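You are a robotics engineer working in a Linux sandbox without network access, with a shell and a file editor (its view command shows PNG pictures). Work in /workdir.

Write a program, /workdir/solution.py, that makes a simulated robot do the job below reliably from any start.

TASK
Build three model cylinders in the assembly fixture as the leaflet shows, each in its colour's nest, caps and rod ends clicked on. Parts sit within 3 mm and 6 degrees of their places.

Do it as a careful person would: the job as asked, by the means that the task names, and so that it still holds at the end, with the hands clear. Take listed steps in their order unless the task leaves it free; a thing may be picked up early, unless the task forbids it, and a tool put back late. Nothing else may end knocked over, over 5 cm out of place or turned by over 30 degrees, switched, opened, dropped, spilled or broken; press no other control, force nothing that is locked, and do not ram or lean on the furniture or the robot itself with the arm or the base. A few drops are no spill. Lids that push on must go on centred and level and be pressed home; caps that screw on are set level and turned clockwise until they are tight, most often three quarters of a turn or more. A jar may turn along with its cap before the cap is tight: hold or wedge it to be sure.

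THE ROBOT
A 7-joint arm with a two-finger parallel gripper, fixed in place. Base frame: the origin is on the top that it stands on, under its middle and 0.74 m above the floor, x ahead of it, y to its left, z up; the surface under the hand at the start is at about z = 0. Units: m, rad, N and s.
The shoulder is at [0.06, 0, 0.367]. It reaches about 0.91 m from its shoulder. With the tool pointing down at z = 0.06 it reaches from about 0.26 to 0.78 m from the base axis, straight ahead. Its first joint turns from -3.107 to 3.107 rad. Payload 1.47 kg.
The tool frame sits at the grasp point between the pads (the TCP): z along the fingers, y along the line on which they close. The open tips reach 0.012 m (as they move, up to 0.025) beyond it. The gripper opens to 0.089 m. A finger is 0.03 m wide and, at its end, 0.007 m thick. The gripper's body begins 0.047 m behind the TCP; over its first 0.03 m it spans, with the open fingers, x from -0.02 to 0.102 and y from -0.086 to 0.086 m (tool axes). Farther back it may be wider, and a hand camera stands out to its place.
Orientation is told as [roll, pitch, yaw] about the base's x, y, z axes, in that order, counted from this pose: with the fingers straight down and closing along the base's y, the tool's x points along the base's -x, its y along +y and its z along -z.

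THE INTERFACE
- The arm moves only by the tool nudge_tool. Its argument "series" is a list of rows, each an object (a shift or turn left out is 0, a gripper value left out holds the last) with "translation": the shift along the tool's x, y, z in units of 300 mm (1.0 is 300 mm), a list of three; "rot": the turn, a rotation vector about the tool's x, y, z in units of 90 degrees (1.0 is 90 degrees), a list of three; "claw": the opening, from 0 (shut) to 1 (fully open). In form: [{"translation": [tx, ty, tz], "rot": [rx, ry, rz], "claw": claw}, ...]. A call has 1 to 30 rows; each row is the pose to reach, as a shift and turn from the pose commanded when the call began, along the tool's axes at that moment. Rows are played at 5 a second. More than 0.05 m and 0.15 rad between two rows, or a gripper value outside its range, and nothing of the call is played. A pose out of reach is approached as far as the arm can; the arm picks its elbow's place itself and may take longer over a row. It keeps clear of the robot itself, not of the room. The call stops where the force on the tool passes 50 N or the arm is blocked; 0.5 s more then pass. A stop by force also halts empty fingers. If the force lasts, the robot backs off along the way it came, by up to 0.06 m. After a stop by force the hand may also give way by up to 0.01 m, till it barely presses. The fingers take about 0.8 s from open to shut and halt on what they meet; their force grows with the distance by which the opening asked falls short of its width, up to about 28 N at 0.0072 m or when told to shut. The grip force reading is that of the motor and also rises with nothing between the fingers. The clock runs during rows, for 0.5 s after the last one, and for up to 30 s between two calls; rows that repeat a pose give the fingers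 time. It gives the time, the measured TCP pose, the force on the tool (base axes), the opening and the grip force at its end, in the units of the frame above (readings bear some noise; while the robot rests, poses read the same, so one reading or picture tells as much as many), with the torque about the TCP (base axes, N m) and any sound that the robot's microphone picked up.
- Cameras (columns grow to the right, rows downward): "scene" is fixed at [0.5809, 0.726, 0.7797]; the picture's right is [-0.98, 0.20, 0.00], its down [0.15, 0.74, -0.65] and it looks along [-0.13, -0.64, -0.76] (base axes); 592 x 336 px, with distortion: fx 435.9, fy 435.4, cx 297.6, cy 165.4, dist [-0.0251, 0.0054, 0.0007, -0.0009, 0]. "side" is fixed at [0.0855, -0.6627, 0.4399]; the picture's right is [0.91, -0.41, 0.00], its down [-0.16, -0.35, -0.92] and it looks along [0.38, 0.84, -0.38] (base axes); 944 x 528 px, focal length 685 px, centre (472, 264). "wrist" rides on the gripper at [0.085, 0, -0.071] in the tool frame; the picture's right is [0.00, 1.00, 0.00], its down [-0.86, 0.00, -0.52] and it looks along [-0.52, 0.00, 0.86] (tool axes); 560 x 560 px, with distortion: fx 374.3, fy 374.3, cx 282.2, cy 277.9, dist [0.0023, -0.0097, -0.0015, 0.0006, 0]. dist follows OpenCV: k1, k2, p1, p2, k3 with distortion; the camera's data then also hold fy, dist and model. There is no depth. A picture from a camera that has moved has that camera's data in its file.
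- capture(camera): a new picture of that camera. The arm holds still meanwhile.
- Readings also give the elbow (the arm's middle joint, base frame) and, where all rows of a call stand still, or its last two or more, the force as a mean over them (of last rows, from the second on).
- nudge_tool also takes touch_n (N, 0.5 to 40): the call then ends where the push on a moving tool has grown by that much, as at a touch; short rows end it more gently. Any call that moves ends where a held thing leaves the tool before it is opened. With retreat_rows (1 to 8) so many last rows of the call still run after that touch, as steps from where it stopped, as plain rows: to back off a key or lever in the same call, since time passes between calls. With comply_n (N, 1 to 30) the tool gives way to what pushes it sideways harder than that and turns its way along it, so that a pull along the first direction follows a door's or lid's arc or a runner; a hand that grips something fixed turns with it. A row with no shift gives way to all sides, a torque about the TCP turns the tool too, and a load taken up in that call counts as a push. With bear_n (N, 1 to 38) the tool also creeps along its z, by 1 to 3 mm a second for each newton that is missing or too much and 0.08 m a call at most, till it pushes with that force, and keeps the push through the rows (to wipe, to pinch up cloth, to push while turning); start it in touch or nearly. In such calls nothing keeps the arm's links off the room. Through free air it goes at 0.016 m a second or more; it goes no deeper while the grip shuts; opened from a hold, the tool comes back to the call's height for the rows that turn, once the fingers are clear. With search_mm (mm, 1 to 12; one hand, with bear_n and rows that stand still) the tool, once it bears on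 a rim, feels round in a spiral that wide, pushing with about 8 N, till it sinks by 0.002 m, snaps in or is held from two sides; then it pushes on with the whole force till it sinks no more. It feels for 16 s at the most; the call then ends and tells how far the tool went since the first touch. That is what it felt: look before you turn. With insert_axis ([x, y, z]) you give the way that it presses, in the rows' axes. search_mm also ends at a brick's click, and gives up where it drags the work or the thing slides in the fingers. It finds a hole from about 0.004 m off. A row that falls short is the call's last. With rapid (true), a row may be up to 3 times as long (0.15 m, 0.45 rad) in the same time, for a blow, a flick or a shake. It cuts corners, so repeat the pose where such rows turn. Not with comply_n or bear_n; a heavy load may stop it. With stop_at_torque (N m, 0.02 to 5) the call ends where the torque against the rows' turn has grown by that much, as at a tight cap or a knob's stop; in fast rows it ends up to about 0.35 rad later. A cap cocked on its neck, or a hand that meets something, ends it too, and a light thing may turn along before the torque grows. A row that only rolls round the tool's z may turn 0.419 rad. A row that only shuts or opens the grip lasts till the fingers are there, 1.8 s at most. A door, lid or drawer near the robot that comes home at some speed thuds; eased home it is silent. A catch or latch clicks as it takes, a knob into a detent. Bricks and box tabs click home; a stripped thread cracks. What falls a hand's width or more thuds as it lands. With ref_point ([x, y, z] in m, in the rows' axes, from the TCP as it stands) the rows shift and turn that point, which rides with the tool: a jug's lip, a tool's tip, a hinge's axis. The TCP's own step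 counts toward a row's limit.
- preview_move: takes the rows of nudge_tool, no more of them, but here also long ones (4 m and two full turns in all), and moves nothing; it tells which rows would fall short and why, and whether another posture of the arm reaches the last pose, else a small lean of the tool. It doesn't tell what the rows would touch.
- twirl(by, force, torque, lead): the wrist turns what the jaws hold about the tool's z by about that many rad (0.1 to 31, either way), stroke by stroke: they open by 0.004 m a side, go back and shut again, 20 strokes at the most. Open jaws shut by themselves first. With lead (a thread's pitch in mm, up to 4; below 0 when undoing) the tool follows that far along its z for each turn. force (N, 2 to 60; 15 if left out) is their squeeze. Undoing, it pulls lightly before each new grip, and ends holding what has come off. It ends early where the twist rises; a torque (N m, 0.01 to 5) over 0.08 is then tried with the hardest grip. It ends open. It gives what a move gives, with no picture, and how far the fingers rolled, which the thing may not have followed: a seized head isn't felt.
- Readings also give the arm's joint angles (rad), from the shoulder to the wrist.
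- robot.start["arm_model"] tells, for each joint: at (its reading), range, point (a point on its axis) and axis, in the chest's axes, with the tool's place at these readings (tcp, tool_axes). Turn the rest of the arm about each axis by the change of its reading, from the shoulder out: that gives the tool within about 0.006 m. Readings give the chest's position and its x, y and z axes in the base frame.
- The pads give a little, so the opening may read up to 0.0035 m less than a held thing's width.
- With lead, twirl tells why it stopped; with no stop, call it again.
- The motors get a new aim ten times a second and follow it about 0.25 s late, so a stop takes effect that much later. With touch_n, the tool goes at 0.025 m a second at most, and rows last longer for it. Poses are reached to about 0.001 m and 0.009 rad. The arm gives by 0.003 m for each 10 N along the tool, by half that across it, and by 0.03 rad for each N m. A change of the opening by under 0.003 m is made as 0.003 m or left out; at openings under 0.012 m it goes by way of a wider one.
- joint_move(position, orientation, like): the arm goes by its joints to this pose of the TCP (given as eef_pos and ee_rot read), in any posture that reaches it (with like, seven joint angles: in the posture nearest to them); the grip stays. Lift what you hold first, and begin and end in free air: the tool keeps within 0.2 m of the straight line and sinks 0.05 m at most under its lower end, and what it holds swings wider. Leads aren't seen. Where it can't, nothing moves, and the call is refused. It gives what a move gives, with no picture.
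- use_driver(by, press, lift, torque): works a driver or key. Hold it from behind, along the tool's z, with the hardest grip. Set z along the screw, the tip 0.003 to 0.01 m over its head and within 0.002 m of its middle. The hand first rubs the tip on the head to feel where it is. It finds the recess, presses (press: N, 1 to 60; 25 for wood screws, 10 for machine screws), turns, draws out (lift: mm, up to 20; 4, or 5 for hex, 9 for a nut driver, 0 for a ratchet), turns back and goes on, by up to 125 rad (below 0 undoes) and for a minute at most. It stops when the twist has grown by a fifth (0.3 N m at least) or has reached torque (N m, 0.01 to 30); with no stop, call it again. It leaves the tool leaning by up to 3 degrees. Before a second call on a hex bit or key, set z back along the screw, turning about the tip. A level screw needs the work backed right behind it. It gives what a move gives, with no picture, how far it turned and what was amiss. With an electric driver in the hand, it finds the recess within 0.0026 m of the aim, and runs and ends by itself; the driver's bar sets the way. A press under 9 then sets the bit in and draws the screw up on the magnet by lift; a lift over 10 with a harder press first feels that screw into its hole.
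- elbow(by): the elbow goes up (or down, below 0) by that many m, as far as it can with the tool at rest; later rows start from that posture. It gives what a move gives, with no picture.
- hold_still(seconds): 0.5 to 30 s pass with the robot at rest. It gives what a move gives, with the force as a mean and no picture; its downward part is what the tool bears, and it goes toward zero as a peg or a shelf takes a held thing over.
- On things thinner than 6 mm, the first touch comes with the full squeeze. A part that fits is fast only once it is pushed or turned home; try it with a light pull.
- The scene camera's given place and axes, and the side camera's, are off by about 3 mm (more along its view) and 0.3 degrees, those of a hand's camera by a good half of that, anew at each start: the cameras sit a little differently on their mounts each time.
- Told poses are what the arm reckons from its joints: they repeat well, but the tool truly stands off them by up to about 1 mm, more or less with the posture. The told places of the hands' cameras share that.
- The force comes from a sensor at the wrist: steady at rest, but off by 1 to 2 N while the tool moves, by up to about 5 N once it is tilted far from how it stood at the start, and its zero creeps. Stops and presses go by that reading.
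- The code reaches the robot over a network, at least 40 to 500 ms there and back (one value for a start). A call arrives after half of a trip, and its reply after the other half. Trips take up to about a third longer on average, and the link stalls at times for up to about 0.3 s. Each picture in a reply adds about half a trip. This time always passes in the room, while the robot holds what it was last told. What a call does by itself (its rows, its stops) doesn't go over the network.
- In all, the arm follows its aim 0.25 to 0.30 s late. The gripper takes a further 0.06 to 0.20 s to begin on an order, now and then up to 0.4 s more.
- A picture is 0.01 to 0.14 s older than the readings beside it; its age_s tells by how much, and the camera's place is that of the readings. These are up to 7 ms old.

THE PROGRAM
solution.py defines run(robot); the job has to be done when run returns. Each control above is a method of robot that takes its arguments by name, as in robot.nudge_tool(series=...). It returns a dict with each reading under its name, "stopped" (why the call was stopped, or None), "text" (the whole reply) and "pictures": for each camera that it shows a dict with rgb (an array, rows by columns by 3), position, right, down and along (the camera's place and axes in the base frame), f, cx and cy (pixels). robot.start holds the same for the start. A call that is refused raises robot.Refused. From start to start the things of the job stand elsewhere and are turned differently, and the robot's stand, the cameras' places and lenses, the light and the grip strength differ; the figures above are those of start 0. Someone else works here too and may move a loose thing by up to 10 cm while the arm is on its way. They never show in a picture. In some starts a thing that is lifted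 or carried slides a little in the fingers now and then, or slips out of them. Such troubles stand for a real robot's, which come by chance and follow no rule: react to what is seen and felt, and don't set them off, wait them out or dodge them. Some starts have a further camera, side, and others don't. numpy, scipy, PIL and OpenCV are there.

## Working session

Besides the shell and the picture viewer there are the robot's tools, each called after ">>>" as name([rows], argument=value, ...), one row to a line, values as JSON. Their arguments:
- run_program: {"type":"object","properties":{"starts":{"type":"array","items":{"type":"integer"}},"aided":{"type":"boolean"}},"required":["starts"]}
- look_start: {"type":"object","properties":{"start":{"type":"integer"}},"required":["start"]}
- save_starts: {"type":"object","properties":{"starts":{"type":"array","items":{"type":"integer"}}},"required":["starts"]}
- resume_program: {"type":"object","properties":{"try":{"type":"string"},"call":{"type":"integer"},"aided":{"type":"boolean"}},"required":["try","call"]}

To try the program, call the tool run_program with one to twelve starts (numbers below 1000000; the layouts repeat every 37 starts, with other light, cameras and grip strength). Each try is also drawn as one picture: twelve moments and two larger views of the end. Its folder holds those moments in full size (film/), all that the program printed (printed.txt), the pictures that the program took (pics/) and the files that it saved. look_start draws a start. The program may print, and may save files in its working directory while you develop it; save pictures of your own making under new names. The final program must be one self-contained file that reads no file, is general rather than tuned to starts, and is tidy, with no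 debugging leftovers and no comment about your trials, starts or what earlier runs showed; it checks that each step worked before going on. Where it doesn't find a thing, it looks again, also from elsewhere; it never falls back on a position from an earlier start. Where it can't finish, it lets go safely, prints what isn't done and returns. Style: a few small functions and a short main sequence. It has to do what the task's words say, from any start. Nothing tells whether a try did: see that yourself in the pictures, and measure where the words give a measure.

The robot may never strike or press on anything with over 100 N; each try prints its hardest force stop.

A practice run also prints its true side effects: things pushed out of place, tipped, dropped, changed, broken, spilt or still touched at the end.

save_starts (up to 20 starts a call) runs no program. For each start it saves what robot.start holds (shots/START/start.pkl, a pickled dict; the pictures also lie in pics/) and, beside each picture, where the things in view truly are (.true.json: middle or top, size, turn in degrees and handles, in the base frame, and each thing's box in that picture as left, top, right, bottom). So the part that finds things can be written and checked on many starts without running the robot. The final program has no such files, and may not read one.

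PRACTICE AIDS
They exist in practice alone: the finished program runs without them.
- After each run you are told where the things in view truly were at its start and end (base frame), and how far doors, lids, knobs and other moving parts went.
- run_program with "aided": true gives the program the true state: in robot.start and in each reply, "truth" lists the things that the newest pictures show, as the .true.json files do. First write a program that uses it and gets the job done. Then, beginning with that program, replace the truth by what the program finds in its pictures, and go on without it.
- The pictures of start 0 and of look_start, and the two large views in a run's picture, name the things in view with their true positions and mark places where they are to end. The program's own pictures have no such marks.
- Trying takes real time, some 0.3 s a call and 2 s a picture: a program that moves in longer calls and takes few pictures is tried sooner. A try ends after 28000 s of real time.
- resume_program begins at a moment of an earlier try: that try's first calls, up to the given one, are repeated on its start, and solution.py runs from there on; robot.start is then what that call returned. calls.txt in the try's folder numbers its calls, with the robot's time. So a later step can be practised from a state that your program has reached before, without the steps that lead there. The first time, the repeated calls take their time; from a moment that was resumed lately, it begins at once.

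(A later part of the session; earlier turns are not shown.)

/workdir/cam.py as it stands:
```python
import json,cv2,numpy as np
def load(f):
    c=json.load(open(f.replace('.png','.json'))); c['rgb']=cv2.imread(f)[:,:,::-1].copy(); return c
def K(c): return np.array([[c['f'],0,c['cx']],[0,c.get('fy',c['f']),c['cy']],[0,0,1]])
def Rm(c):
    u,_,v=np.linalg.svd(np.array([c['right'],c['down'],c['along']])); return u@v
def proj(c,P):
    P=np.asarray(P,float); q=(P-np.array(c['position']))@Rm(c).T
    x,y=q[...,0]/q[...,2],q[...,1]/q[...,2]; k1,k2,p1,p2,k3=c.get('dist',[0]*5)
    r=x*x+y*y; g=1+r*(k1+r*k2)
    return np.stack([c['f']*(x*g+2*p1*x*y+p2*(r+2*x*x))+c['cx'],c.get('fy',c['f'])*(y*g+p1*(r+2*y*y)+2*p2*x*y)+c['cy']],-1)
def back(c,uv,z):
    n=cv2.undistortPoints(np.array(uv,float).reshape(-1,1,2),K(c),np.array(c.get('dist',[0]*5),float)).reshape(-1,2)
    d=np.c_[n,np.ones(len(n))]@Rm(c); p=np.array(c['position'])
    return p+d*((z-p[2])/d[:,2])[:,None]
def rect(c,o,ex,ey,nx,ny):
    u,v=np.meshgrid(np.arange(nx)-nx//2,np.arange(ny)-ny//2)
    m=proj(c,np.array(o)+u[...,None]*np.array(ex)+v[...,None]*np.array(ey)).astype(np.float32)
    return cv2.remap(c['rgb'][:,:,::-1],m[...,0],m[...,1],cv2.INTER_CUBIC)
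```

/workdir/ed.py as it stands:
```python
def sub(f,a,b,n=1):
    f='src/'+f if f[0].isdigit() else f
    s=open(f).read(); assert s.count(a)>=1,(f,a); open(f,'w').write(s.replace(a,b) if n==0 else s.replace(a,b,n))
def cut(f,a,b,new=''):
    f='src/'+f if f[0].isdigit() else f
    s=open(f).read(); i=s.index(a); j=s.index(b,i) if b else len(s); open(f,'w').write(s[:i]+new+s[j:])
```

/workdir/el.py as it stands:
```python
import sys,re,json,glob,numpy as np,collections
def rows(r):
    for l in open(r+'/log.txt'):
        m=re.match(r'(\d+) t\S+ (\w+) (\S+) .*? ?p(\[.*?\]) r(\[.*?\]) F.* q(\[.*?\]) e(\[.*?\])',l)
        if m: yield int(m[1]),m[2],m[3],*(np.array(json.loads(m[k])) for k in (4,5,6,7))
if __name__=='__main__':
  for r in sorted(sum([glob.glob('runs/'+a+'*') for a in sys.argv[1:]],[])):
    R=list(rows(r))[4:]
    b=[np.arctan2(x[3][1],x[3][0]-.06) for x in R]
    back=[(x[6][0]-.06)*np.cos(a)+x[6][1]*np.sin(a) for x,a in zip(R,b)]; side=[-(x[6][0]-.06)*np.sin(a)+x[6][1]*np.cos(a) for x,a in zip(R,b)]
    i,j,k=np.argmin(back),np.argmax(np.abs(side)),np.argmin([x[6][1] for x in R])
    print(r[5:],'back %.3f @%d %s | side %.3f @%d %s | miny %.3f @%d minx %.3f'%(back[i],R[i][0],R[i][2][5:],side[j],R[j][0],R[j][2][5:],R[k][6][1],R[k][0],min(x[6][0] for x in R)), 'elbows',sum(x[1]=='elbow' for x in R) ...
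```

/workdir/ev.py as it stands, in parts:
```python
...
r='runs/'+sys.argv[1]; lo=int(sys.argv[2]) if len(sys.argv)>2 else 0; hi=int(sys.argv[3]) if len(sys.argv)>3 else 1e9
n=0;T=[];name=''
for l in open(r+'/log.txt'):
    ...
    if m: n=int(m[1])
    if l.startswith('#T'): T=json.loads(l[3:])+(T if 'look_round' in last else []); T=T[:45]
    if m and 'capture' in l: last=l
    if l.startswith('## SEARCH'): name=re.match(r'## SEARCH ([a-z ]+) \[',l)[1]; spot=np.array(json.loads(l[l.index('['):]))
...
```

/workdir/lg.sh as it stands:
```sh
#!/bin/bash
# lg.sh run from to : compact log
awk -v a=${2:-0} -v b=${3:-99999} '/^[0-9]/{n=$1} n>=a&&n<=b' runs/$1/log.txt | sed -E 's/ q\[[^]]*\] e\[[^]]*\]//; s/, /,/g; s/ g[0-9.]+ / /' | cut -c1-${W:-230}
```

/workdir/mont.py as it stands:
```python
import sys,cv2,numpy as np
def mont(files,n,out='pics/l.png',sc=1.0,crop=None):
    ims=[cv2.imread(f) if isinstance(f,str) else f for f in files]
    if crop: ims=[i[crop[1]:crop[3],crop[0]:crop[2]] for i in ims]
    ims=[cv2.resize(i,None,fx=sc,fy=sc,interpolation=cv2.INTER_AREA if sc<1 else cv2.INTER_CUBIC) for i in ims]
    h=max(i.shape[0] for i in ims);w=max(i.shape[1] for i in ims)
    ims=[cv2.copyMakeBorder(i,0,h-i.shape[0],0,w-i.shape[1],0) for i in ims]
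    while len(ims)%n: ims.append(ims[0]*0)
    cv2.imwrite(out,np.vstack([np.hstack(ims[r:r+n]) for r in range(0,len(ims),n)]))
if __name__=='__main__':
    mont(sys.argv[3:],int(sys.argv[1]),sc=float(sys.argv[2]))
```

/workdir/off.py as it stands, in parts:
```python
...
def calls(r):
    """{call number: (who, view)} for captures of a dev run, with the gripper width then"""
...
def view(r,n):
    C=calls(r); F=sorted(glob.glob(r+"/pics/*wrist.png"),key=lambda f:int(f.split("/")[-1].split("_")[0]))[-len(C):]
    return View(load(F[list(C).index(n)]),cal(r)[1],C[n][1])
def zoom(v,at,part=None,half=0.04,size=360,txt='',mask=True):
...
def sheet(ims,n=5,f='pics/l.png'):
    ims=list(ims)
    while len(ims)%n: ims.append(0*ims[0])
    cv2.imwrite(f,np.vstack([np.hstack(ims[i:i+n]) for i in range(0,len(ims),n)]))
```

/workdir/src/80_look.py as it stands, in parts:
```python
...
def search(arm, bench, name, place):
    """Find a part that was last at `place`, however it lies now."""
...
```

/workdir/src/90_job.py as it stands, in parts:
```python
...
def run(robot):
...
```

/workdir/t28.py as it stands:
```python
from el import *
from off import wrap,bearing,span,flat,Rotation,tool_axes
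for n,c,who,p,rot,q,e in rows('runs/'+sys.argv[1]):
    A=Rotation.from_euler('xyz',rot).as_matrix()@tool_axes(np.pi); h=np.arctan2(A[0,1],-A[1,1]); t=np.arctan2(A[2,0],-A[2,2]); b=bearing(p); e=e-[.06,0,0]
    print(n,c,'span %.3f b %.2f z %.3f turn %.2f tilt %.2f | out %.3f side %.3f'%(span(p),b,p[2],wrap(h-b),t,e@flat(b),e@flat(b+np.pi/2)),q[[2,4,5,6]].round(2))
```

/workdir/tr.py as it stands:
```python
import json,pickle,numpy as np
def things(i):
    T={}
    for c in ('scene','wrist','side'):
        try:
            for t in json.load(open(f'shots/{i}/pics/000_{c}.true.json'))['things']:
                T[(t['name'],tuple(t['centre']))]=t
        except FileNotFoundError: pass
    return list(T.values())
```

```bash
cd /workdir; python3 - <<'E'
from ed import *
sub('ev.py',"; T=T[:45]\n    if m and 'capture' in l: last=l","; T=T[:45]\n    if m and 'capture' in l: last=l")
sub('ev.py',"n=0;T=[];name=''","n=0;T=[];name='';last=''")
E
python3 ev.py 027_start11 | sed -n '/small piston/,$p' | head -36; python3 ev.py 027_start2 | sed -n '/small piston/,$p' | head -30;  python3 ev.py 027_start13 0 70; bash lg.sh 027_start13 36 49
```

```text
346 STEP 1 small piston
   364 found [([0.6336,-0.182,0.024],0,0.49)] true [([0.634,-0.182,0.024],0)] next [(0, 0.28)]
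   374 INJECT 0.056
   384 found [([0.4949,-0.3355,0.0124],84,0.31)] true [([0.496,-0.336,0.015],83)] next [(84, 0.19)]
   384 (([0.4952,-0.3265,0.0273]),(-0.98),0)0.0009ODD[-0.0301,-0.9947,0.0982][0.009,0.0,0.0149]1.47240.0242
   390 (([0.4956,-0.3257,0.0273]),(-0.98),0)0.0009ODD[-0.0301,-0.9947,0.0982][0.009,0.0,0.0149]1.47240.0242
   402 found [([0.4976,-0.3361,0.0138],84,0.4)] true [([0.498,-0.336,0.015],83)] next []
   402 (([0.4979,-0.3271,0.0285]),(-0.98),0)0.0009ODD[-0.0286,-0.9942,0.1036][0.009,-0.0,0.0148]1.46710.0242
   408 (([0.4981,-0.3271,0.0285]),(-0.98),0)0.0009ODD[-0.0286,-0.9942,0.1036][0.009,-0.0,0.0148]1.46710.0242
   420 found [([0.498,-0.3371,0.0139],84,0.38)] true [([0.499,-0.337,0.015],83)] next []
   420 (([0.498,-0.3281,0.0287]),(-0.95),0)0.0009ODD[-0.0017,-0.9946,0.1039][0.009,-0.0,0.0148]1.46670.0242
   426 (([0.4983,-0.3276,0.0287]),(-0.95),0)0.0009ODD[-0.0017,-0.9946,0.1039][0.009,-0.0,0.0148]1.46670.0242
   438 found [([0.499,-0.3379,0.0137],84,0.37)] true [([0.5,-0.338,0.015],83)] next []
   438 (([0.4987,-0.3289,0.0287]),(-0.92),0)0.0009ODD[0.0299,-0.9948,0.0973][0.009,-0.0,0.0149]1.47330.0242
   444 (([0.499,-0.3284,0.0287]),(-0.92),0)0.0009ODD[0.0299,-0.9948,0.0973][0.009,-0.0,0.0149]1.47330.0242
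   456 found [([0.4994,-0.3384,0.0138],85,0.38)] true [([0.5,-0.339,0.015],84)] next []
   456 (([0.499,-0.3294,0.0288]),(-0.9),0)0.0008ODD[0.0461,-0.9947,0.0919][0.009,0.0,0.015]1.47880.0242
   462 (([0.4991,-0.3291,0.0288]),(-0.9),0)0.0008ODD[0.0461,-0.9947,0.0919][0.009,0.0,0.015]1.47880.0242
   474 found [([0.5002,-0.3394,0.0133],85,0.37)] true [([0.501,-0.34,0.015],84)] next []
   474 (([0.4995,-0.3305,0.0284]),(-0.87),0)0.0008ODD[0.0761,-0.9933,0.0871][0.009,0.0,0.0151]1.48350.0242
   480 (([0.4995,-0.3303,0.0284]),(-0.87),0)0.0008ODD[0.0761,-0.9933,0.0871][0.009,0.0,0.0151]1.48350.0242
   492 found [([0.501,-0.3405,0.0132],85,0.37)] true [([0.502,-0.341,0.014],84)] next []
   492 (([0.5,-0.3315,0.0284]),(-0.83),0)0.0008ODD[0.1102,-0.9902,0.0854][0.009,0.0,0.0152]1.48530.0242
   498 (([0.5003,-0.3311,0.0284]),(-0.84),0)0.0008ODD[0.1102,-0.9902,0.0854][0.009,-0.0,0.0152]1.48530.0242
   510 found [([0.5019,-0.3413,0.0133],86,0.39)] true [([0.503,-0.342,0.014],85)] next []
   510 (([0.5006,-0.3324,0.0287]),(-0.8),0)0.0007ODD[0.1418,-0.987,0.0755][0.009,0.0,0.0154]1.49520.0242
   516 (([0.5009,-0.3321,0.0287]),(-0.8),0)0.0007ODD[0.1418,-0.987,0.0755][0.009,-0.0,0.0154]1.49520.0242
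   528 found [([0.5078,-0.343,0.0085],100,0.42)] true [([0.509,-0.344,0.009],100)] next [(81, 0.26)]
   528 (([0.5043,-0.3288,0.0302]),(-0.7),-0.3)-0.0016ODD[0.2339,-0.9564,-0.1751][0.0204,-0.0,0.0164]1.44680.0242
   534 (([0.5053,-0.3291,0.0302]),(-0.7),-0.3)-0.0016ODD[0.2339,-0.9564,-0.1751][0.0204,-0.0,0.0164]1.44680.0242
   548 found [([0.508,-0.343,0.0087],100,0.44)] true [([0.509,-0.344,0.009],100)] next []
   548 (([0.5045,-0.3287,0.0303]),(-0.71),-0.3)-0.0016ODD[0.2335,-0.9569,-0.1729][0.0204,-0.0,0.0163]1.44460.0242
   554 (([0.5052,-0.3291,0.0303]),(-0.71),-0.3)-0.0016ODD[0.2335,-0.9569,-0.1729][0.0204,-0.0,0.0163]1.44460.0242
   568 found [([0.5077,-0.3431,0.008],100,0.43)] true [([0.509,-0.344,0.009],100)] next []
432 STEP 1 small piston
   442 INJECT 0.073
   452 found [([0.4109,0.2434,0.006],100,0.31)] true [([0.411,0.242,0.009],100)] next [(93, 0.25)]
   452 None-1.0
   461 found [([0.4115,0.2424,0.007],101,0.26)] true [([0.411,0.242,0.009],100)] next []
   487 found [([0.4119,0.2421,0.0078],99,0.27)] true [([0.411,0.242,0.009],100)] next [(95, 0.17)]
   497 found [([0.4087,0.242,0.0072],99,0.28)] true [([0.411,0.242,0.009],100)] next [(96, 0.18)]
   497 None-1.0
   505 found [([0.4116,0.2424,0.0064],102,0.26)] true [([0.411,0.242,0.009],100)] next [(99, 0.25)]
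   532 found [([0.4119,0.2422,0.0074],99,0.24)] true [([0.411,0.242,0.009],100)] next [(97, 0.18)]
   541 found [([0.4093,0.2419,0.0076],99,0.25)] true [([0.411,0.242,0.009],100)] next [(90, 0.17)]
   549 found [([0.3697,0.1814,0.0247],31,0.11)] true [([0.411,0.242,0.009],100)] next [(16, 0.11)]
   558 found [([0.3864,0.2525,0.0261],78,0.15)] true [([0.411,0.242,0.009],100)] next [(0, 0.15)]
   567 found [([0.5807,0.185,0.024],0,0.13)] true [([0.411,0.242,0.009],100)] next [(0, 0.11)]
   567 None-1.0
   575 found [([0.4112,0.2418,0.007],100,0.26)] true [([0.411,0.242,0.009],100)] next [(98, 0.23)]
   602 found [([0.4196,0.2656,0.0204],95,0.15)] true [([0.411,0.242,0.009],100)] next [(95, 0.14)]
   612 found [([0.4091,0.2418,0.007],99,0.31)] true [([0.411,0.242,0.009],100)] next [(99, 0.18)]
   612 None-1.0
   620 found [([0.4125,0.2445,0.0131],99,0.26)] true [([0.411,0.242,0.009],100)] next [(100, 0.25)]
   648 found [([0.412,0.2419,0.0083],99,0.27)] true [([0.411,0.242,0.009],100)] next [(96, 0.2)]
   657 found [([0.4087,0.2418,0.0071],99,0.28)] true [([0.411,0.242,0.009],100)] next [(99, 0.18)]
   657 one-1.0
   665 found [([0.4124,0.2445,0.0131],99,0.27)] true [([0.411,0.242,0.009],100)] next [(101, 0.24)]
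   692 found [([0.4115,0.2421,0.0079],99,0.28)] true [([0.411,0.242,0.009],100)] next [(95, 0.19)]
   701 found [([0.4089,0.2419,0.0073],99,0.32)] true [([0.411,0.242,0.009],100)] next [(97, 0.22)]
   701 None-1.0
   710 found [([0.4114,0.242,0.0073],100,0.27)] true [([0.411,0.242,0.009],100)] next [(93, 0.19)]
   737 found [([0.4117,0.2424,0.0084],99,0.23)] true [([0.411,0.242,0.009],100)] next [(96, 0.19)]
   746 found [([0.4091,0.2418,0.0075],99,0.3)] true [([0.411,0.242,0.009],100)] next [(90, 0.19)]
34 STEP 0 red housing
   42 INJECT 0.082
   45 rest tilt 0.0
46 !! force on the tool passed
47 !! force on the tool passed
   55 found [([0.5537,0.2299,0.0362],92,0.35)] true [([0.555,0.229,0.036],90)] next [(114, 0.19)]
   55 (([0.5599,0.2311,0.0533]),(-0.24),-0.3)0.0016ODD[0.9798,0.1959,-0.04][-0.001,0.0,0.0182]1.31080.0396
   60 (([0.5596,0.2315,0.0533]),(-0.24),-0.3)0.0016ODD[0.9798,0.1959,-0.04][-0.001,0.0,0.0182]1.31080.0396
   64 rest tilt 1.05
36 capture #15 look<look_closely<pick {'camera': 'wrist'} taken
37 t63.4 nudge move<look_closely<pick  p[0.426,0.2125,0.1087] r[-0.002,-0.003,2.359] F[-0.4,-0.3,0.2] w0.0521 
#T [["red housing",[0.426,0.212,0.013],0],["large piston",[0.721,0.316,0.024],0],["short spring",[0.69,0.175,0.006],0],["black housing",[0.689,0.253,0.013],0],["small piston",[0.615,0.182,0.024],0],["short spring",[0.293,0.193,0.0
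38 capture #16 look<look_closely<pick {'camera': 'wrist'} taken
## plan red housing [0.4255,0.2129,0.0] 0.7061 (array([0.4255,0.2129,0.0339]),np.float64(-1.31),0) 0.0043
39 t70.1 nudge move<pick<bring {'touch_n': 6} p[0.4258,0.2128,0.0339] r[-0.002,-0.003,2.359] F[-0.2,-0.1,0.5] w0.0521 
40 t71.4 nudge grip<pick<bring  p[0.4255,0.2125,0.0341] r[0.004,0.002,2.36] F[-0.1,-0.2,0.5] w0.0399 
41 t72.6 nudge move<pick<bring  p[0.4253,0.2127,0.061] r[0.004,0.0,2.36] F[-0.2,-0.3,-0.1] w0.0399 
42 INJECT d=0.082
## INJECT 0.082
43 t76.1 nudge move<carry<insert  p[0.4768,0.2133,0.0588] r[0.004,0.002,2.362] F[-0.3,-0.2,0.7] w0.0397 
44 t81.2 nudge move<insert<bring {'touch_n': 5} p[0.5291,0.214,0.052] r[-0.002,0.002,2.358] F[-0.5,-0.4,0.7] w0.0397 ['stopped in row 23: the force on the tool changed by as much as was asked; the commanded pose now lies on the r'
## lowered red housing 0.0091 [0.3692,-0.3188]
45 t82.8 nudge move<insert<bring {'touch_n': 9} p[0.5291,0.2141,0.052] r[-0.002,0.002,2.358] F[-0.5,-0.7,0.8] w0.0397 ['stopped in row 5: the force on the tool changed by as much as was asked; the commanded pose now lies on the ro
## lowered red housing 0.0091 [0.3692,-0.2188]
## rest [0.617,0.2464,0.0] [0.6171,0.2464,0.0319] 0.0
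46 t84.5 nudge move<carry<set_down  p[0.5791,0.2401,0.0816] r[-0.004,-0.009,2.353] F[1.2,4.2,20.3] w0.0 ['stopped in row 5: the force on the tool passed its limit at 58 N (the readings are from after the stop); the c']
47 t85.2 nudge move<travel<look_round  p[0.5601,0.2241,0.0802] r[0.04,-0.012,2.337] F[0.0,-0.4,0.7] w0.0367 ['stopped in row 1: the force on the tool passed its limit at 50 N (the readings are from after the stop); the c']
#T [["red housing",[0.559,0.234,0.038],104],["large piston",[0.721,0.316,0.024],0],["short spring",[0.69,0.175,0.006],0],["black housing",[0.689,0.253,0.013],0],["small piston",[0.615,0.182,0.024],0],["short spring",[0.293,0.193,0
48 capture #17 look<look_round<sightings {'camera': 'wrist'} taken
49 t87.6 nudge move<travel<look_round  p[0.5835,0.2387,0.1288] r[0.005,-0.009,2.958] F[-0.1,-0.3,0.5] w0.0888 
```

```bash
cd /workdir; bash lg.sh 027_start11 385 396 | grep -v '^#T' | cut -c1-220;  bash lg.sh 027_start11 529 542 | grep -v '^#T' | cut -c1-220; cat > t34.py <<'E'
from off import *
import sys
r='runs/'+sys.argv[1]; at=json.loads(sys.argv[2]); half=float(sys.argv[3]); ns=list(map(int,sys.argv[4:])); C=calls(r)
sheet([zoom(view(r,max(k for k in C if k<=n)),at,half=half,size=300,txt=str(n),mask=False) for n in ns],min(4,len(ns)))
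E
python3 t34.py 027_start11 [0.497,-0.336,0.015] 0.05 380 384 390 402; cp pics/l.png pics/l1.png;  python3 t34.py 027_start2 [0.411,0.242,0.01] 0.05 447 450 452 497; python3 -c "
import cv2,numpy as np; cv2.imwrite('pics/l.png',np.vstack([cv2.imread('pics/l1.png'),cv2.imread('pics/l.png')]))"
```

```text
385 t856.7 nudge move<travel<look_closely  p[0.4871,-0.2733,0.1298] r[0.0,0.003,-2.765] F[-0.2,-0.3,0.1] w0.036 
386 t859.3 nudge move<travel<look_closely  p[0.4954,-0.3258,0.1022] r[0.002,-0.004,2.539] F[-0.2,-0.5,0.1] w0.036 
387 capture #99 look<look_closely<pick {'camera': 'wrist'} taken
388 t861.9 nudge move<look_closely<pick  p[0.4951,-0.327,0.1026] r[-0.002,0.002,1.543] F[-0.2,-0.4,0.0] w0.036 
389 t863.2 joint straighten<look_closely<pick {'position': [0.4951577442087131,-0.32668175647924297,0.10243609710757287],'orientation': [-0.0008005805674332622,0.0007994188916107259,1.5415479048313259],'like': [-0.643961
390 capture #100 look<look_closely<pick {'camera': 'wrist'} taken
## refit [0.0004,0.0008,0.0] 0.5526
## plan small piston [0.4961,-0.3108,0.0101] 0.3109 (array([ 0.4956,-0.3257, 0.0273]),np.float64(-0.98),0) 0.0009 ODD [-0.0301,-0.9947,0.0982] [0.009,0.0,0.0149] 1.4724 0.0242
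391 t868.0 nudge move<pick<bring {'touch_n': 6} p[0.4959,-0.3262,0.0349] r[0.0,-0.001,1.541] F[-0.6,-0.1,0.9] w0.0364 ['stopped in row 18: the force on the tool changed by as much as was asked; the commanded pose now lie
392 t869.0 nudge grip<let_go<pick  p[0.4959,-0.3262,0.0348] r[0.0,-0.001,1.541] F[-0.4,-0.1,0.2] w0.0423 
393 t871.1 nudge move<let_go<pick  p[0.4954,-0.3261,0.1148] r[0.0,-0.002,1.543] F[-0.4,-0.2,-0.3] w0.0423 
394 t874.0 nudge move<travel<look_round  p[0.4693,-0.3523,0.1203] r[0.0,-0.003,0.585] F[-0.2,-0.6,-0.1] w0.0888 
395 capture #101 look<look_round<sightings {'camera': 'wrist'} taken
396 t876.9 nudge move<travel<look_round  p[0.4944,-0.3536,0.1303] r[0.0,-0.002,1.534] F[-0.4,-0.5,0.1] w0.0888 
529 t1191.6 nudge move<travel<look_closely  p[0.512,-0.3124,0.1299] r[-0.002,0.0,-2.855] F[-0.1,-0.8,-0.2] w0.0364 
530 t1194.2 nudge move<travel<look_closely  p[0.5117,-0.3131,0.1303] r[0.0,-0.002,2.358] F[0.0,-0.9,-0.3] w0.0364 
531 t1196.7 nudge move<travel<look_closely  p[0.5124,-0.3643,0.1494] r[-0.001,-0.3,1.812] F[0.0,-0.9,-0.2] w0.0364 
532 capture #139 look<look_closely<pick {'camera': 'wrist'} taken
533 t1198.1 nudge move<look_closely<pick  p[0.5099,-0.35,0.1017] r[-0.001,-0.3,1.813] F[-0.2,-0.8,-0.3] w0.0364 
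534 capture #140 look<look_closely<pick {'camera': 'wrist'} taken
## refit [0.0009,-0.0003,0.0] 0.7086
## plan small piston [0.5031,-0.3204,0.0127] 0.4186 (array([ 0.5053,-0.3291, 0.0302]),np.float64(-0.7),-0.3) -0.0016 ODD [0.2339,-0.9564,-0.1751] [0.0204,-0.0,0.0164] 1.4468 0.0242
535 t1202.4 nudge move<pick<bring {'touch_n': 6} p[0.5058,-0.3315,0.0385] r[0.0,-0.3,1.812] F[-0.1,-0.4,0.8] w0.0364 ['stopped in row 17: the force on the tool changed by as much as was asked; the commanded pose now lies
536 t1203.4 nudge grip<let_go<pick  p[0.5058,-0.3315,0.0384] r[0.0,-0.3,1.812] F[0.1,-0.6,-0.2] w0.0423 
537 t1205.2 nudge move<let_go<pick  p[0.5106,-0.3486,0.1146] r[-0.002,-0.3,1.812] F[0.0,-0.6,-0.2] w0.0423 
538 t1207.7 nudge move<travel<look_round  p[0.4829,-0.3593,0.1299] r[-0.004,-0.002,1.296] F[-0.3,-0.8,-0.6] w0.0888 
539 t1209.1 joint straighten<travel<look_round {'position': [0.4828713410708043,-0.3595327955651032,0.12996],'orientation': [-0.0015996763641449308,-0.0008006454060331958,1.2951921036454528],'like': [-0.7046205692745706,
540 t1211.4 nudge move<travel<look_round  p[0.4825,-0.3598,0.1202] r[0.0,0.002,0.588] F[0.0,-0.7,-0.2] w0.0888 
541 capture #141 look<look_round<sightings {'camera': 'wrist'} taken
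542 t1214.2 nudge move<travel<look_round  p[0.5078,-0.3607,0.13] r[0.002,0.002,1.534] F[0.2,-0.9,0.0] w0.0888 
```

View /workdir/pics/l.png

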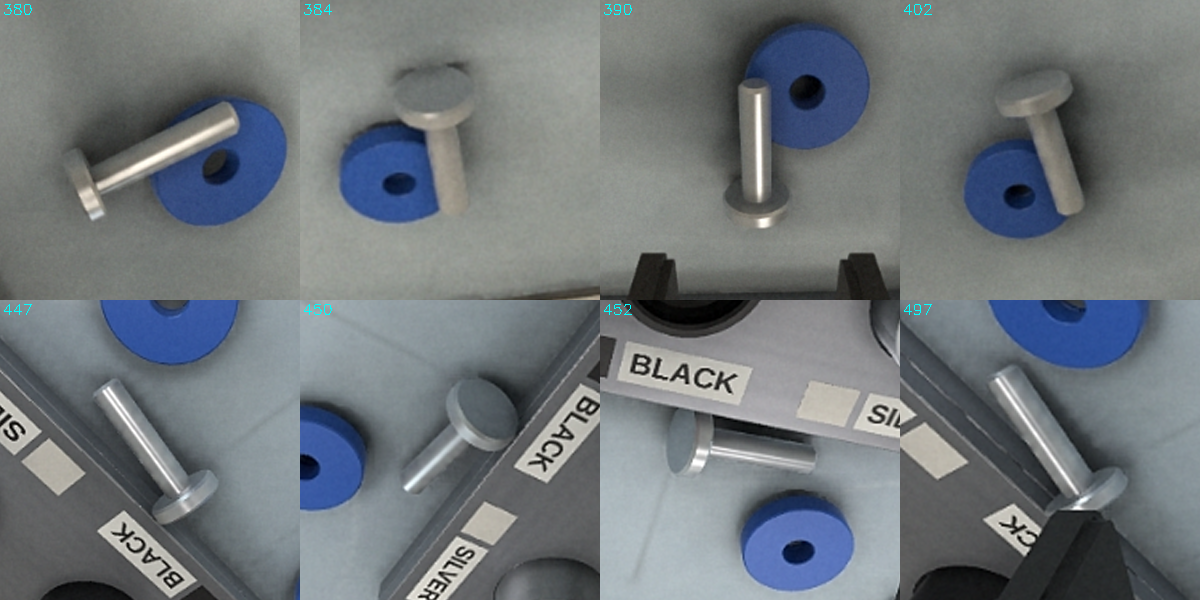

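```bash
cd /workdir; cat > ev2.py <<'E'
"""one line per step of an inject run"""
import sys,re,subprocess
for r in sys.argv[1:]:
    print(r); out=subprocess.run(['python3','ev.py',r],capture_output=True,text=True).stdout; line=''
    for l in out.split('\n'):
        l=l.replace('np.float64','')
        if 'STEP' in l: print(line); line=l.replace('STEP ','')+': '
        elif 'found' in l:
            m=re.search(r'found (\S+) true (\S+)',l); f,t=eval(m[1]),eval(m[2])
            if not f: line+='F- '; continue
            import numpy as np
            ok=t and np.linalg.norm(np.subtract(f[0][0],t[0][0]))<0.005 and (abs(f[0][1]-t[0][1])<20 or 'spring' in line and abs(180-f[0][1]-t[0][1])<20)
            line+=(f"z{t[0][0][2]*1000:.0f}/{t[0][1]}" if ok else f"WRONG@{l.split()[0]}({f[0][1]}|{t[0][1] if t else ''})")+f"={f[0][2]:.2f} ".replace('0.','.')
        elif 'INJECT' in l: line+='| '
        elif 'rest' in l: line+='R%.1f '%float(l.split()[-1])
        elif 'None' in l: line+='NOGRASP '
        elif '!!' in l: line+=l.split('!!')[1][:8]+'!! '
        elif 'seated' in l: line+='s'+l.split()[-2][0]+l.split()[-1][1:4]+' '
        elif 'refit' in l: line+='refit'+l.split()[-1][1:4]+' '
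    print(line[:400])
E
python3 ev2.py 027_start13 027_start9 027_start11 027_start2 | cut -c1-330
```

```text
027_start13

34 0 red housing: | R0.0  force o!!  force o!! z36/90=.35 R1.1 z13/0=.64 
92 1 black housing: | sF.27 sF.19 z29/0=.53 R-0.0 z13/0=.54 
154 2 silver housing: R0.2 z13/0=.56 | z20/90=.43 R1.1 z13/0=.55 
237 0 large piston: | z24/0=.52 
276 1 small piston: | sF.30 sF.25 z40/0=.44 R-0.0 z24/0=.46 
340 2 large piston: R0.2 z24/0=.54 z24/0=.53 | sF.25 sF.13 z19/83=.37 R1.1 z24/0=.53 
452 0 spring: | z6/0=.47 sF.77 
485 1 spring: | sF.46 sF.46 z8/90=.36 R1.1 z6/0=.39 
551 2 spring: | sF.38 sF.35 z6/180=.44 
587 0 cap: | z6/180=.53 R1.1 z6/0=.59 
651 1 cap: | z6/0=.58 
687 2 cap: | sF.48 sF.56 sF.53 sF.53 z6/0=.53 
749 0 rod end: | z9/0=.51 R0.0 z9/0=.50 
814 1 rod end: | z9/0=.51 
855 2 rod end: | sF.35 sF.26 WRONG@879(51|92)=.13 WRONG@905(18|92)=.18 z25/92=.26 F- F- F- F- F- F- F- F- F- F- F- F- F- refit.44 R1.1 z9/0=.52 
027_start9

34 0 red housing: | sF.20 sF.30 z29/0=.64 R-0.0 z13/0=.66 z13/0=.63 
115 1 black housing: | sF.25 sF.22 z29/0=.40 R0.0 z13/0=.53 
177 2 silver housing: z13/0=.57 | sF.30 sF.24 z29/0=.41 R0.0 z13/0=.51 
257 0 large piston: R0.2 z24/0=.54 | sF.25 sF.15 z11/105=.45 R1.1 z24/0=.53 
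352 1 small piston: | z9/100=.39 R1.1 z24/0=.43 
413 2 large piston: | z24/0=.46 sT.54 
447 0 spring: | sF.39 sF.16 z39/3=.23 z39/3=.22 z39/3=.31 R-0.1 z6/0=.44 
544 1 spring: | sF.38 sF.36 z24/90=.32 R-0.6 z6/180=.44 
609 2 spring: R0.2 z6/0=.46 | sF.35 sF.28 z24/90=.24 z24/90=.18 WRONG@691(64|90)=.20 WRONG@701(45|180)=.17 WRONG@709(60|90)=.12 WRONG@717(61|0)=.13 WRONG@725(55|90)=.15 WRONG@735(81|0)=.10 WRONG@743(46|90)=.17 R1.1  heard: !! WRONG@770(48|0)=.11 z6/0=.36 
815 0 cap: z6/0=.61 | sF.38 sF.44 z6/0=.57 
878 1 cap: | sF.41 sF.43 z22/0=.57 R-0.0 z6/0=.59 
943 2 cap: | sF.47 sF.54 z11/23=.58 R-0.4 z6/0=.59 
1008 0 rod end: | sF.23 sF.20 z25/180=.70 R1.1 z9/92=.46 R1.1 z9/0=.47 
1110 1 rod end: | sF.40 sF.17 z25/0=.36 R0.1 z9/0=.49 
1177 2 rod end: | z9/0=.48 R0.0 z9/0=.50 
027_start11

37 0 red housing: | sF.24 sF.24 z21/31=.55 R0.6 z13/0=.67 
102 1 black housing: R0.5 z13/0=.52 | sF.25 sF.19 z22/39=.44 R0.7 z13/0=.53 
192 2 silver housing: z13/0=.54 | sF.25 sF.24 z29/0=.53 R0.0 z29/0=.52 z29/0=.54 R0.0 z13/0=.60 
308 0 large piston: | z24/0=.44 
346 1 small piston: z24/0=.49 | z15/83=.31 z15/83=.40 z15/83=.38 z15/83=.37 z15/84=.38 z15/84=.37 z14/84=.37 z14/85=.39 z9/100=.42 z9/100=.44 z9/100=.43 
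027_start2

35 0 red housing: z13/0=.45 | z13/0=.51 
86 1 black housing: | sF.25 sF.23 z21/36=.38 R-0.6 z13/0=.41 
146 2 silver housing: | z20/27=.40 R-0.5 z13/0=.45 R0.0 z13/0=.46 R0.0 z13/0=.49 R0.0 z13/0=.50 R0.0 z13/0=.46 R0.0 z13/0=.48 R0.0 z13/0=.46 R0.0 z13/0=.48 R0.0 z13/0=.46 
398 0 large piston: | z24/0=.40 
432 1 small piston: | z9/100=.31 NOGRASP z9/100=.26 z9/100=.27 z9/100=.28 NOGRASP z9/100=.26 z9/100=.24 z9/100=.25 WRONG@549(31|100)=.11 WRONG@558(78|100)=.15 WRONG@567(0|100)=.13 NOGRASP z9/100=.26 WRONG@602(95|100)=.15 z9/100=.31 NOGRASP WRONG@620(99|100)=.26 z9/100=.27 z9/100=.28 WRONG@665(99|100)=.27 z9/100=.28 z9/100=.32 NO
```

```bash
cd /workdir; bash lg.sh 027_start2 186 208 | grep -v '^#T\|capture\|travel' | cut -c1-200; echo; bash lg.sh 027_start13 768 790 | grep -v '^#T\|capture\|travel' | cut -c1-200; echo;  python3 t28.py 027_start13 | sed -n '/^103[2-9] /p;/^104[0-4] /p';  python3 t28.py 027_start9 | sed -n '/^104[2-9] /p;/^105[0-2] /p'
```

```text
## SEARCH silver housing [0.3673,0.0788,0.0]
## located [([0.3658,0.0787,0.0125],0,0.45),([0.3658,0.0787,0.0125],0,0.45),([0.3657,0.0787,0.0125],0,0.45),([0.3658,0.0787,0.0125],0,0.45)]
## sighting [0.3658,0.0787,0.0125] [0.0,0.0,1.0] 0.454
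## plan silver housing [0.3658,0.0787,0.0] 0.454 (array([0.3658,0.0787,0.0339]),np.float64(-0.01),0) 0.005
192 t410.0 nudge move<look_closely<pick  p[0.3655,0.0784,0.1091] r[0.0,0.002,-2.895] F[-0.4,0.2,0.0] w0.0516 
## plan silver housing [0.366,0.0794,0.0] 0.7098 (array([0.366 ,0.0794,0.0339]),np.float64(-0.01),0) 0.005
194 t416.8 nudge move<pick<bring {'touch_n': 6} p[0.3661,0.0792,0.034] r[0.0,0.002,-2.895] F[-0.6,0.0,0.3] w0.0516 
195 t418.6 nudge grip<pick<bring  p[0.3661,0.0791,0.0342] r[0.0,0.002,-2.895] F[-0.6,-0.2,0.4] w0.0396 
196 t419.8 nudge move<pick<bring  p[0.3661,0.0791,0.0615] r[-0.004,-0.005,-2.896] F[-0.2,-0.2,-0.4] w0.0396 
197 t422.6 nudge move<carry<insert  p[0.3673,0.0933,0.0588] r[0.0,0.0,-1.946] F[-0.5,0.0,-0.4] w0.0396 
198 t425.0 nudge move<carry<insert  p[0.3743,0.1788,0.0589] r[0.002,-0.004,-1.588] F[-0.2,0.1,-0.5] w0.0396 
199 t427.0 nudge move<insert<bring {'touch_n': 5} p[0.3742,0.1787,0.0493] r[0.002,-0.004,-1.587] F[-0.2,0.1,-0.3] w0.0396 ['stopped in row 7: the force on the tool changed by as much as was asked; the
## lowered silver housing 0.0064 [0.0857,-0.0575]
200 t428.5 nudge move<insert<bring {'touch_n': 9} p[0.3746,0.178,0.0481] r[-0.005,0.004,-1.587] F[-0.3,-0.1,-0.4] w0.0396 ['stopped in row 5: the force on the tool changed by as much as was asked; the
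## lowered silver housing 0.0052 [0.4857,-0.7575]
## rest [0.3677,0.0988,0.0] [0.3678,0.0988,0.0319] 0.0
201 t430.9 nudge move<carry<set_down  p[0.3679,0.0989,0.0592] r[0.003,-0.002,-1.787] F[-0.3,0.2,-0.4] w0.0396 
202 t433.5 nudge move<set_down<bring {'touch_n': 4} p[0.3679,0.099,0.0358] r[-0.004,0.003,-1.796] F[0.0,0.0,-0.3] w0.0396 ['stopped in row 10: the force on the tool changed by as much as was asked; th
203 t434.7 nudge grip<let_go<set_down  p[0.3679,0.0991,0.037] r[-0.004,0.003,-1.796] F[-0.3,-0.1,-0.1] w0.0516 
204 t436.5 nudge move<let_go<set_down  p[0.3671,0.0996,0.1152] r[0.003,-0.002,-1.796] F[-0.2,0.0,-0.3] w0.0516 

## SEARCH rod end [0.5589,0.1694,0.0]
## located [([0.5687,0.1577,0.0075],0,0.51),([0.5687,0.1577,0.0075],0,0.5),([0.5688,0.1577,0.0075],0,0.5),([0.5687,0.1577,0.0075],0,0.5)]
## sighting [0.5687,0.1577,0.0075] [0.0,0.0,1.0] 0.5052
## plan rod end [0.5687,0.1577,0.0] 0.5052 (array([0.5687,0.1577,0.028 ]),np.float64(-0.69),0) 0.0047
774 t1675.7 nudge move<look_closely<pick  p[0.5683,0.1572,0.1029] r[-0.002,0.0,2.754] F[1.1,1.4,0.4] w0.03 
775 t1677.2 joint straighten<look_closely<pick {'position': [0.5685608250211189,0.15748725943796837,0.10296],'orientation': [-0.0007999999411631986,-6.508640617575168e-07,2.752372840171689],'like': [0
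## plan rod end [0.5684,0.1575,0.0] 0.6932 (array([0.5684,0.1575,0.028 ]),np.float64(-0.69),0) 0.0047
777 t1682.0 nudge move<pick<bring {'touch_n': 6} p[0.5685,0.1577,0.0279] r[0.0,0.003,2.754] F[1.3,1.5,0.3] w0.03 
778 t1683.3 nudge grip<pick<bring  p[0.5685,0.1577,0.0278] r[0.0,0.003,2.754] F[1.2,1.5,0.3] w0.0176 
779 t1684.5 nudge move<pick<bring  p[0.5685,0.1575,0.0551] r[0.0,0.003,2.754] F[1.2,1.4,0.0] w0.0176 
780 t1686.9 nudge move<carry<insert  p[0.529,0.2141,0.0993] r[0.0,0.002,2.355] F[1.2,1.3,0.2] w0.0176 
781 t1689.0 nudge move<insert<bring {'touch_n': 5} p[0.5288,0.2143,0.0872] r[0.0,0.002,2.355] F[1.2,1.1,0.2] w0.0176 ['stopped in row 8: the force on the tool changed by as much as was asked; the comm
## lowered rod end 0.0067 [0.1372,-0.0864]
782 t1690.6 nudge move<insert<bring {'touch_n': 9} p[0.5305,0.2154,0.0874] r[-0.002,0.003,2.362] F[1.0,1.2,1.4] w0.0176 ['stopped in row 5: the force on the tool changed by as much as was asked; the c
## lowered rod end 0.0069 [1.8372,1.0136]
## rest [0.5889,0.1615,0.0] [0.589,0.1615,0.028] 0.0
783 t1693.7 nudge move<carry<set_down  p[0.5882,0.1613,0.0546] r[0.003,0.002,2.234] F[1.2,1.4,-0.2] w0.0176 
784 t1696.5 nudge move<set_down<bring {'touch_n': 4} p[0.5894,0.1613,0.028] r[0.0,0.002,2.225] F[1.6,1.7,2.6] w0.0176 
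785 t1697.7 nudge grip<let_go<set_down  p[0.5893,0.1613,0.0265] r[0.0,0.002,2.225] F[1.5,1.4,0.3] w0.03 
786 t1699.8 nudge move<let_go<set_down  p[0.5889,0.1609,0.1137] r[0.0,0.003,2.225] F[1.2,1.4,0.3] w0.03 

1033 nudge span 0.359 b 0.38 z 0.045 turn 2.09 tilt -0.00 | out 0.156 side -0.038 [ 0.2  -0.49  0.17 -1.72]
1034 nudge span 0.359 b 0.38 z 0.045 turn 2.09 tilt 0.00 | out 0.156 side -0.040 [ 0.22 -0.48  0.18 -1.74]
1035 nudge span 0.359 b 0.38 z 0.073 turn 2.09 tilt -0.00 | out 0.129 side -0.037 [ 0.34 -0.39  0.26 -1.8 ]
1037 nudge span 0.359 b 0.38 z 0.082 turn 0.99 tilt -0.00 | out 0.120 side -0.016 [ 0.18 -0.16  0.28 -0.87]
1038 nudge span 0.359 b 0.38 z 0.082 turn -0.23 tilt 0.00 | out 0.120 side 0.004 [-0.04  0.04  0.26  0.2 ]
1039 nudge span 0.365 b 0.33 z 0.119 turn -0.35 tilt 1.05 | out 0.105 side 0.262 [-0.62  0.55 -1.11  1.08]
1040 joint span 0.365 b 0.33 z 0.119 turn -0.35 tilt 1.05 | out 0.207 side 0.164 [-0.2   0.67 -1.39  0.59]
1041 nudge span 0.461 b -0.02 z 0.054 turn -0.00 tilt 1.05 | out 0.250 side 0.154 [-0.55  0.09 -1.46  0.67]
1042 joint span 0.462 b -0.02 z 0.055 turn -0.00 tilt 1.05 | out 0.285 side 0.016 [-0.06  0.01 -1.49  0.07]
1043 nudge span 0.460 b -0.02 z 0.030 turn -0.00 tilt 1.05 | out 0.291 side 0.017 [-0.06  0.02 -1.51  0.07]
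1044 nudge span 0.460 b -0.02 z 0.030 turn -0.00 tilt 1.05 | out 0.291 side 0.017 [-0.06  0.02 -1.51  0.07]
1042 nudge span 0.480 b 0.18 z 0.046 turn -1.01 tilt -0.30 | out 0.225 side 0.040 [-0.35  0.68  0.81  0.42]
1043 nudge span 0.480 b 0.18 z 0.073 turn -1.01 tilt -0.30 | out 0.211 side 0.040 [-0.38  0.64  0.85  0.46]
1045 nudge span 0.480 b 0.18 z 0.059 turn 0.35 tilt -0.30 | out 0.222 side 0.054 [-0.29  0.13  0.87 -0.4 ]
1046 joint span 0.479 b 0.18 z 0.059 turn 0.36 tilt -0.30 | out 0.225 side 0.016 [-0.05 -0.07  0.86 -0.26]
1047 nudge span 0.639 b 0.16 z 0.064 turn 0.32 tilt 1.05 | out 0.235 side -0.177 [ 0.68 -0.36 -0.7  -0.72]
1048 joint span 0.639 b 0.16 z 0.063 turn 0.32 tilt 1.05 | out 0.268 side -0.104 [ 0.24 -0.55 -0.84 -0.15]
1049 nudge span 0.565 b 0.49 z 0.053 turn -0.00 tilt 1.05 | out 0.277 side -0.071 [ 0.33  0.01 -1.18 -0.34]
1050 joint span 0.565 b 0.49 z 0.053 turn -0.00 tilt 1.05 | out 0.283 side -0.001 [ 0.01  0.   -1.19 -0.01]
1051 nudge span 0.565 b 0.49 z 0.026 turn 0.00 tilt 1.05 | out 0.290 side -0.004 [ 0.01 -0.01 -1.21 -0.01]
1052 nudge span 0.565 b 0.49 z 0.026 turn 0.00 tilt 1.05 | out 0.290 side -0.003 [ 0.01 -0.01 -1.21 -0.01]
```

```bash
cd /workdir; python3 ev.py 027_start13 870 925 | cut -c1-150; python3 ev.py 027_start9 650 775 | cut -c1-150 | grep -v "found.*, *0.1" ; bash lg.sh 027_start9 745 765 | grep -v '^#T\|capture\|travel' | cut -c1-180; grep -h "## lowered" runs/02[37]*/log.txt runs/019*/log.txt | awk '{n=$3; if ($4 !~ /^[-0-9]/) {n=$4; v=$5} else v=$4; printf "%s %.0f\n", n, v*1000}' | sort | uniq -c | awk '{a[$2]=a[$2]" "$3":"$1} END {for (k in a) print k, a[k]}'
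```

```text
   870 seated False 0.2673
   879 found [([0.3952,0.136,0.013],51,0.13)] true [([0.401,0.127,0.025],92)] next [(71, 0.11)]
   905 found [([0.3958,0.1303,0.0182],18,0.18)] true [([0.401,0.127,0.025],92)] next [(60, 0.16)]
   913 found [([0.4002,0.1277,0.0266],81,0.26)] true [([0.401,0.127,0.025],92)] next [(112, 0.12)]
   924 found [] true [([0.475,0.16,0.061],0)] next []
   655 found [([0.4233,0.0095,0.0243],89,0.24)] true [([0.423,0.009,0.024],90)] next []
   691 found [([0.4233,0.0083,0.0241],64,0.2)] true [([0.423,0.009,0.024],90)] next []
   743 (([0.4269,-0.0011,0.0433]),(1.89),0)-0.0088ODD[-0.3253,0.9455,0.0128][0.0113,-0.0,0.019]1.5580.016
   748 (([0.4268,-0.001,0.0433]),(1.89),0)-0.0083ODD[-0.3253,0.9455,0.0128][0.0098,0.0,0.019]1.5580.016
   752 rest tilt 1.05
758 !! heard: thud
747 t1611.4 nudge move<look_closely<pick  p[0.4272,-0.001,0.1188] r[0.0,0.002,-1.241] F[0.3,-0.7,-1.1] w0.0285 
## refit [0.0004,-0.0014,0.0] 0.6542
## plan spring [0.4254,0.0032,0.0242] 0.2418 (array([ 0.4268,-0.001 , 0.0433]),np.float64(1.89),0) -0.0083 ODD [-0.3253,0.9455,0.0128] [0.0098,0.0,0.019] 1.558 0.016
749 t1616.7 nudge move<pick<bring {'touch_n': 6} p[0.4273,-0.0016,0.0435] r[0.002,0.002,-1.241] F[0.2,-0.7,-0.9] w0.0285 
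750 t1617.9 nudge grip<pick<bring  p[0.4272,-0.0016,0.0434] r[0.002,0.002,-1.241] F[0.3,-0.8,-1.0] w0.0166 
751 t1619.1 nudge move<pick<bring  p[0.4263,-0.0013,0.07] r[0.0,0.002,-1.241] F[0.2,-0.8,-1.1] w0.0166 
752 preview_move #203 reaches<is_reachable<set_down  every row is in reach
## rest [0.5192,0.2734,0.0] [0.5008,0.2623,0.0269] 1.05
753 t1623.3 nudge move<carry<set_down  p[0.4269,-0.0008,0.0717] r[0.002,0.002,-2.356] F[0.1,-0.7,-1.2] w0.0166 
754 t1626.6 nudge move<carry<set_down  p[0.399,0.0523,0.0946] r[0.002,0.468,-2.808] F[0.3,-0.6,-1.3] w0.0166 
755 t1628.5 joint straighten<carry<set_down {'position': [0.39861221431881455,0.052126211802666446,0.09462150033266314],'orientation': [0.0007992452585348087,0.4674678262066396,-2.
756 t1631.3 nudge move<carry<set_down  p[0.3771,0.0928,0.1094] r[-0.007,0.824,-2.691] F[0.4,-0.5,-1.2] w0.0166 ["out of reach,approached as far as the arm can: row 5 (row 5: the ar
757 t1632.1 nudge move<set_down<bring {'touch_n': 4} p[0.3771,0.0925,0.1091] r[-0.007,0.824,-2.691] F[0.2,-0.5,-1.1] w0.0166 ["out of reach,approached as far as the arm can: row 1 
758 t1633.1 nudge grip<let_go<set_down  p[0.3771,0.0926,0.1091] r[-0.007,0.824,-2.691] F[0.2,-0.4,-1.2] w0.0275 ['heard: thud']
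759 t1634.6 nudge move<let_go<set_down  p[0.3724,0.0907,0.1149] r[0.004,0.822,-2.682] F[0.5,-0.5,-1.1] w0.0275 
end  -0:1 0:14 1:14 4:1 5:1 6:15 7:9 8:2 9:1
cap  0:1 1:19 2:10 27:2
piston  -0:21 -1:1 0:13
spring  -0:16 -1:13 0:2 17:1
housing  -0:8 -1:1 0:27 1:4 17:2 5:3 6:14 7:2 9:2
```

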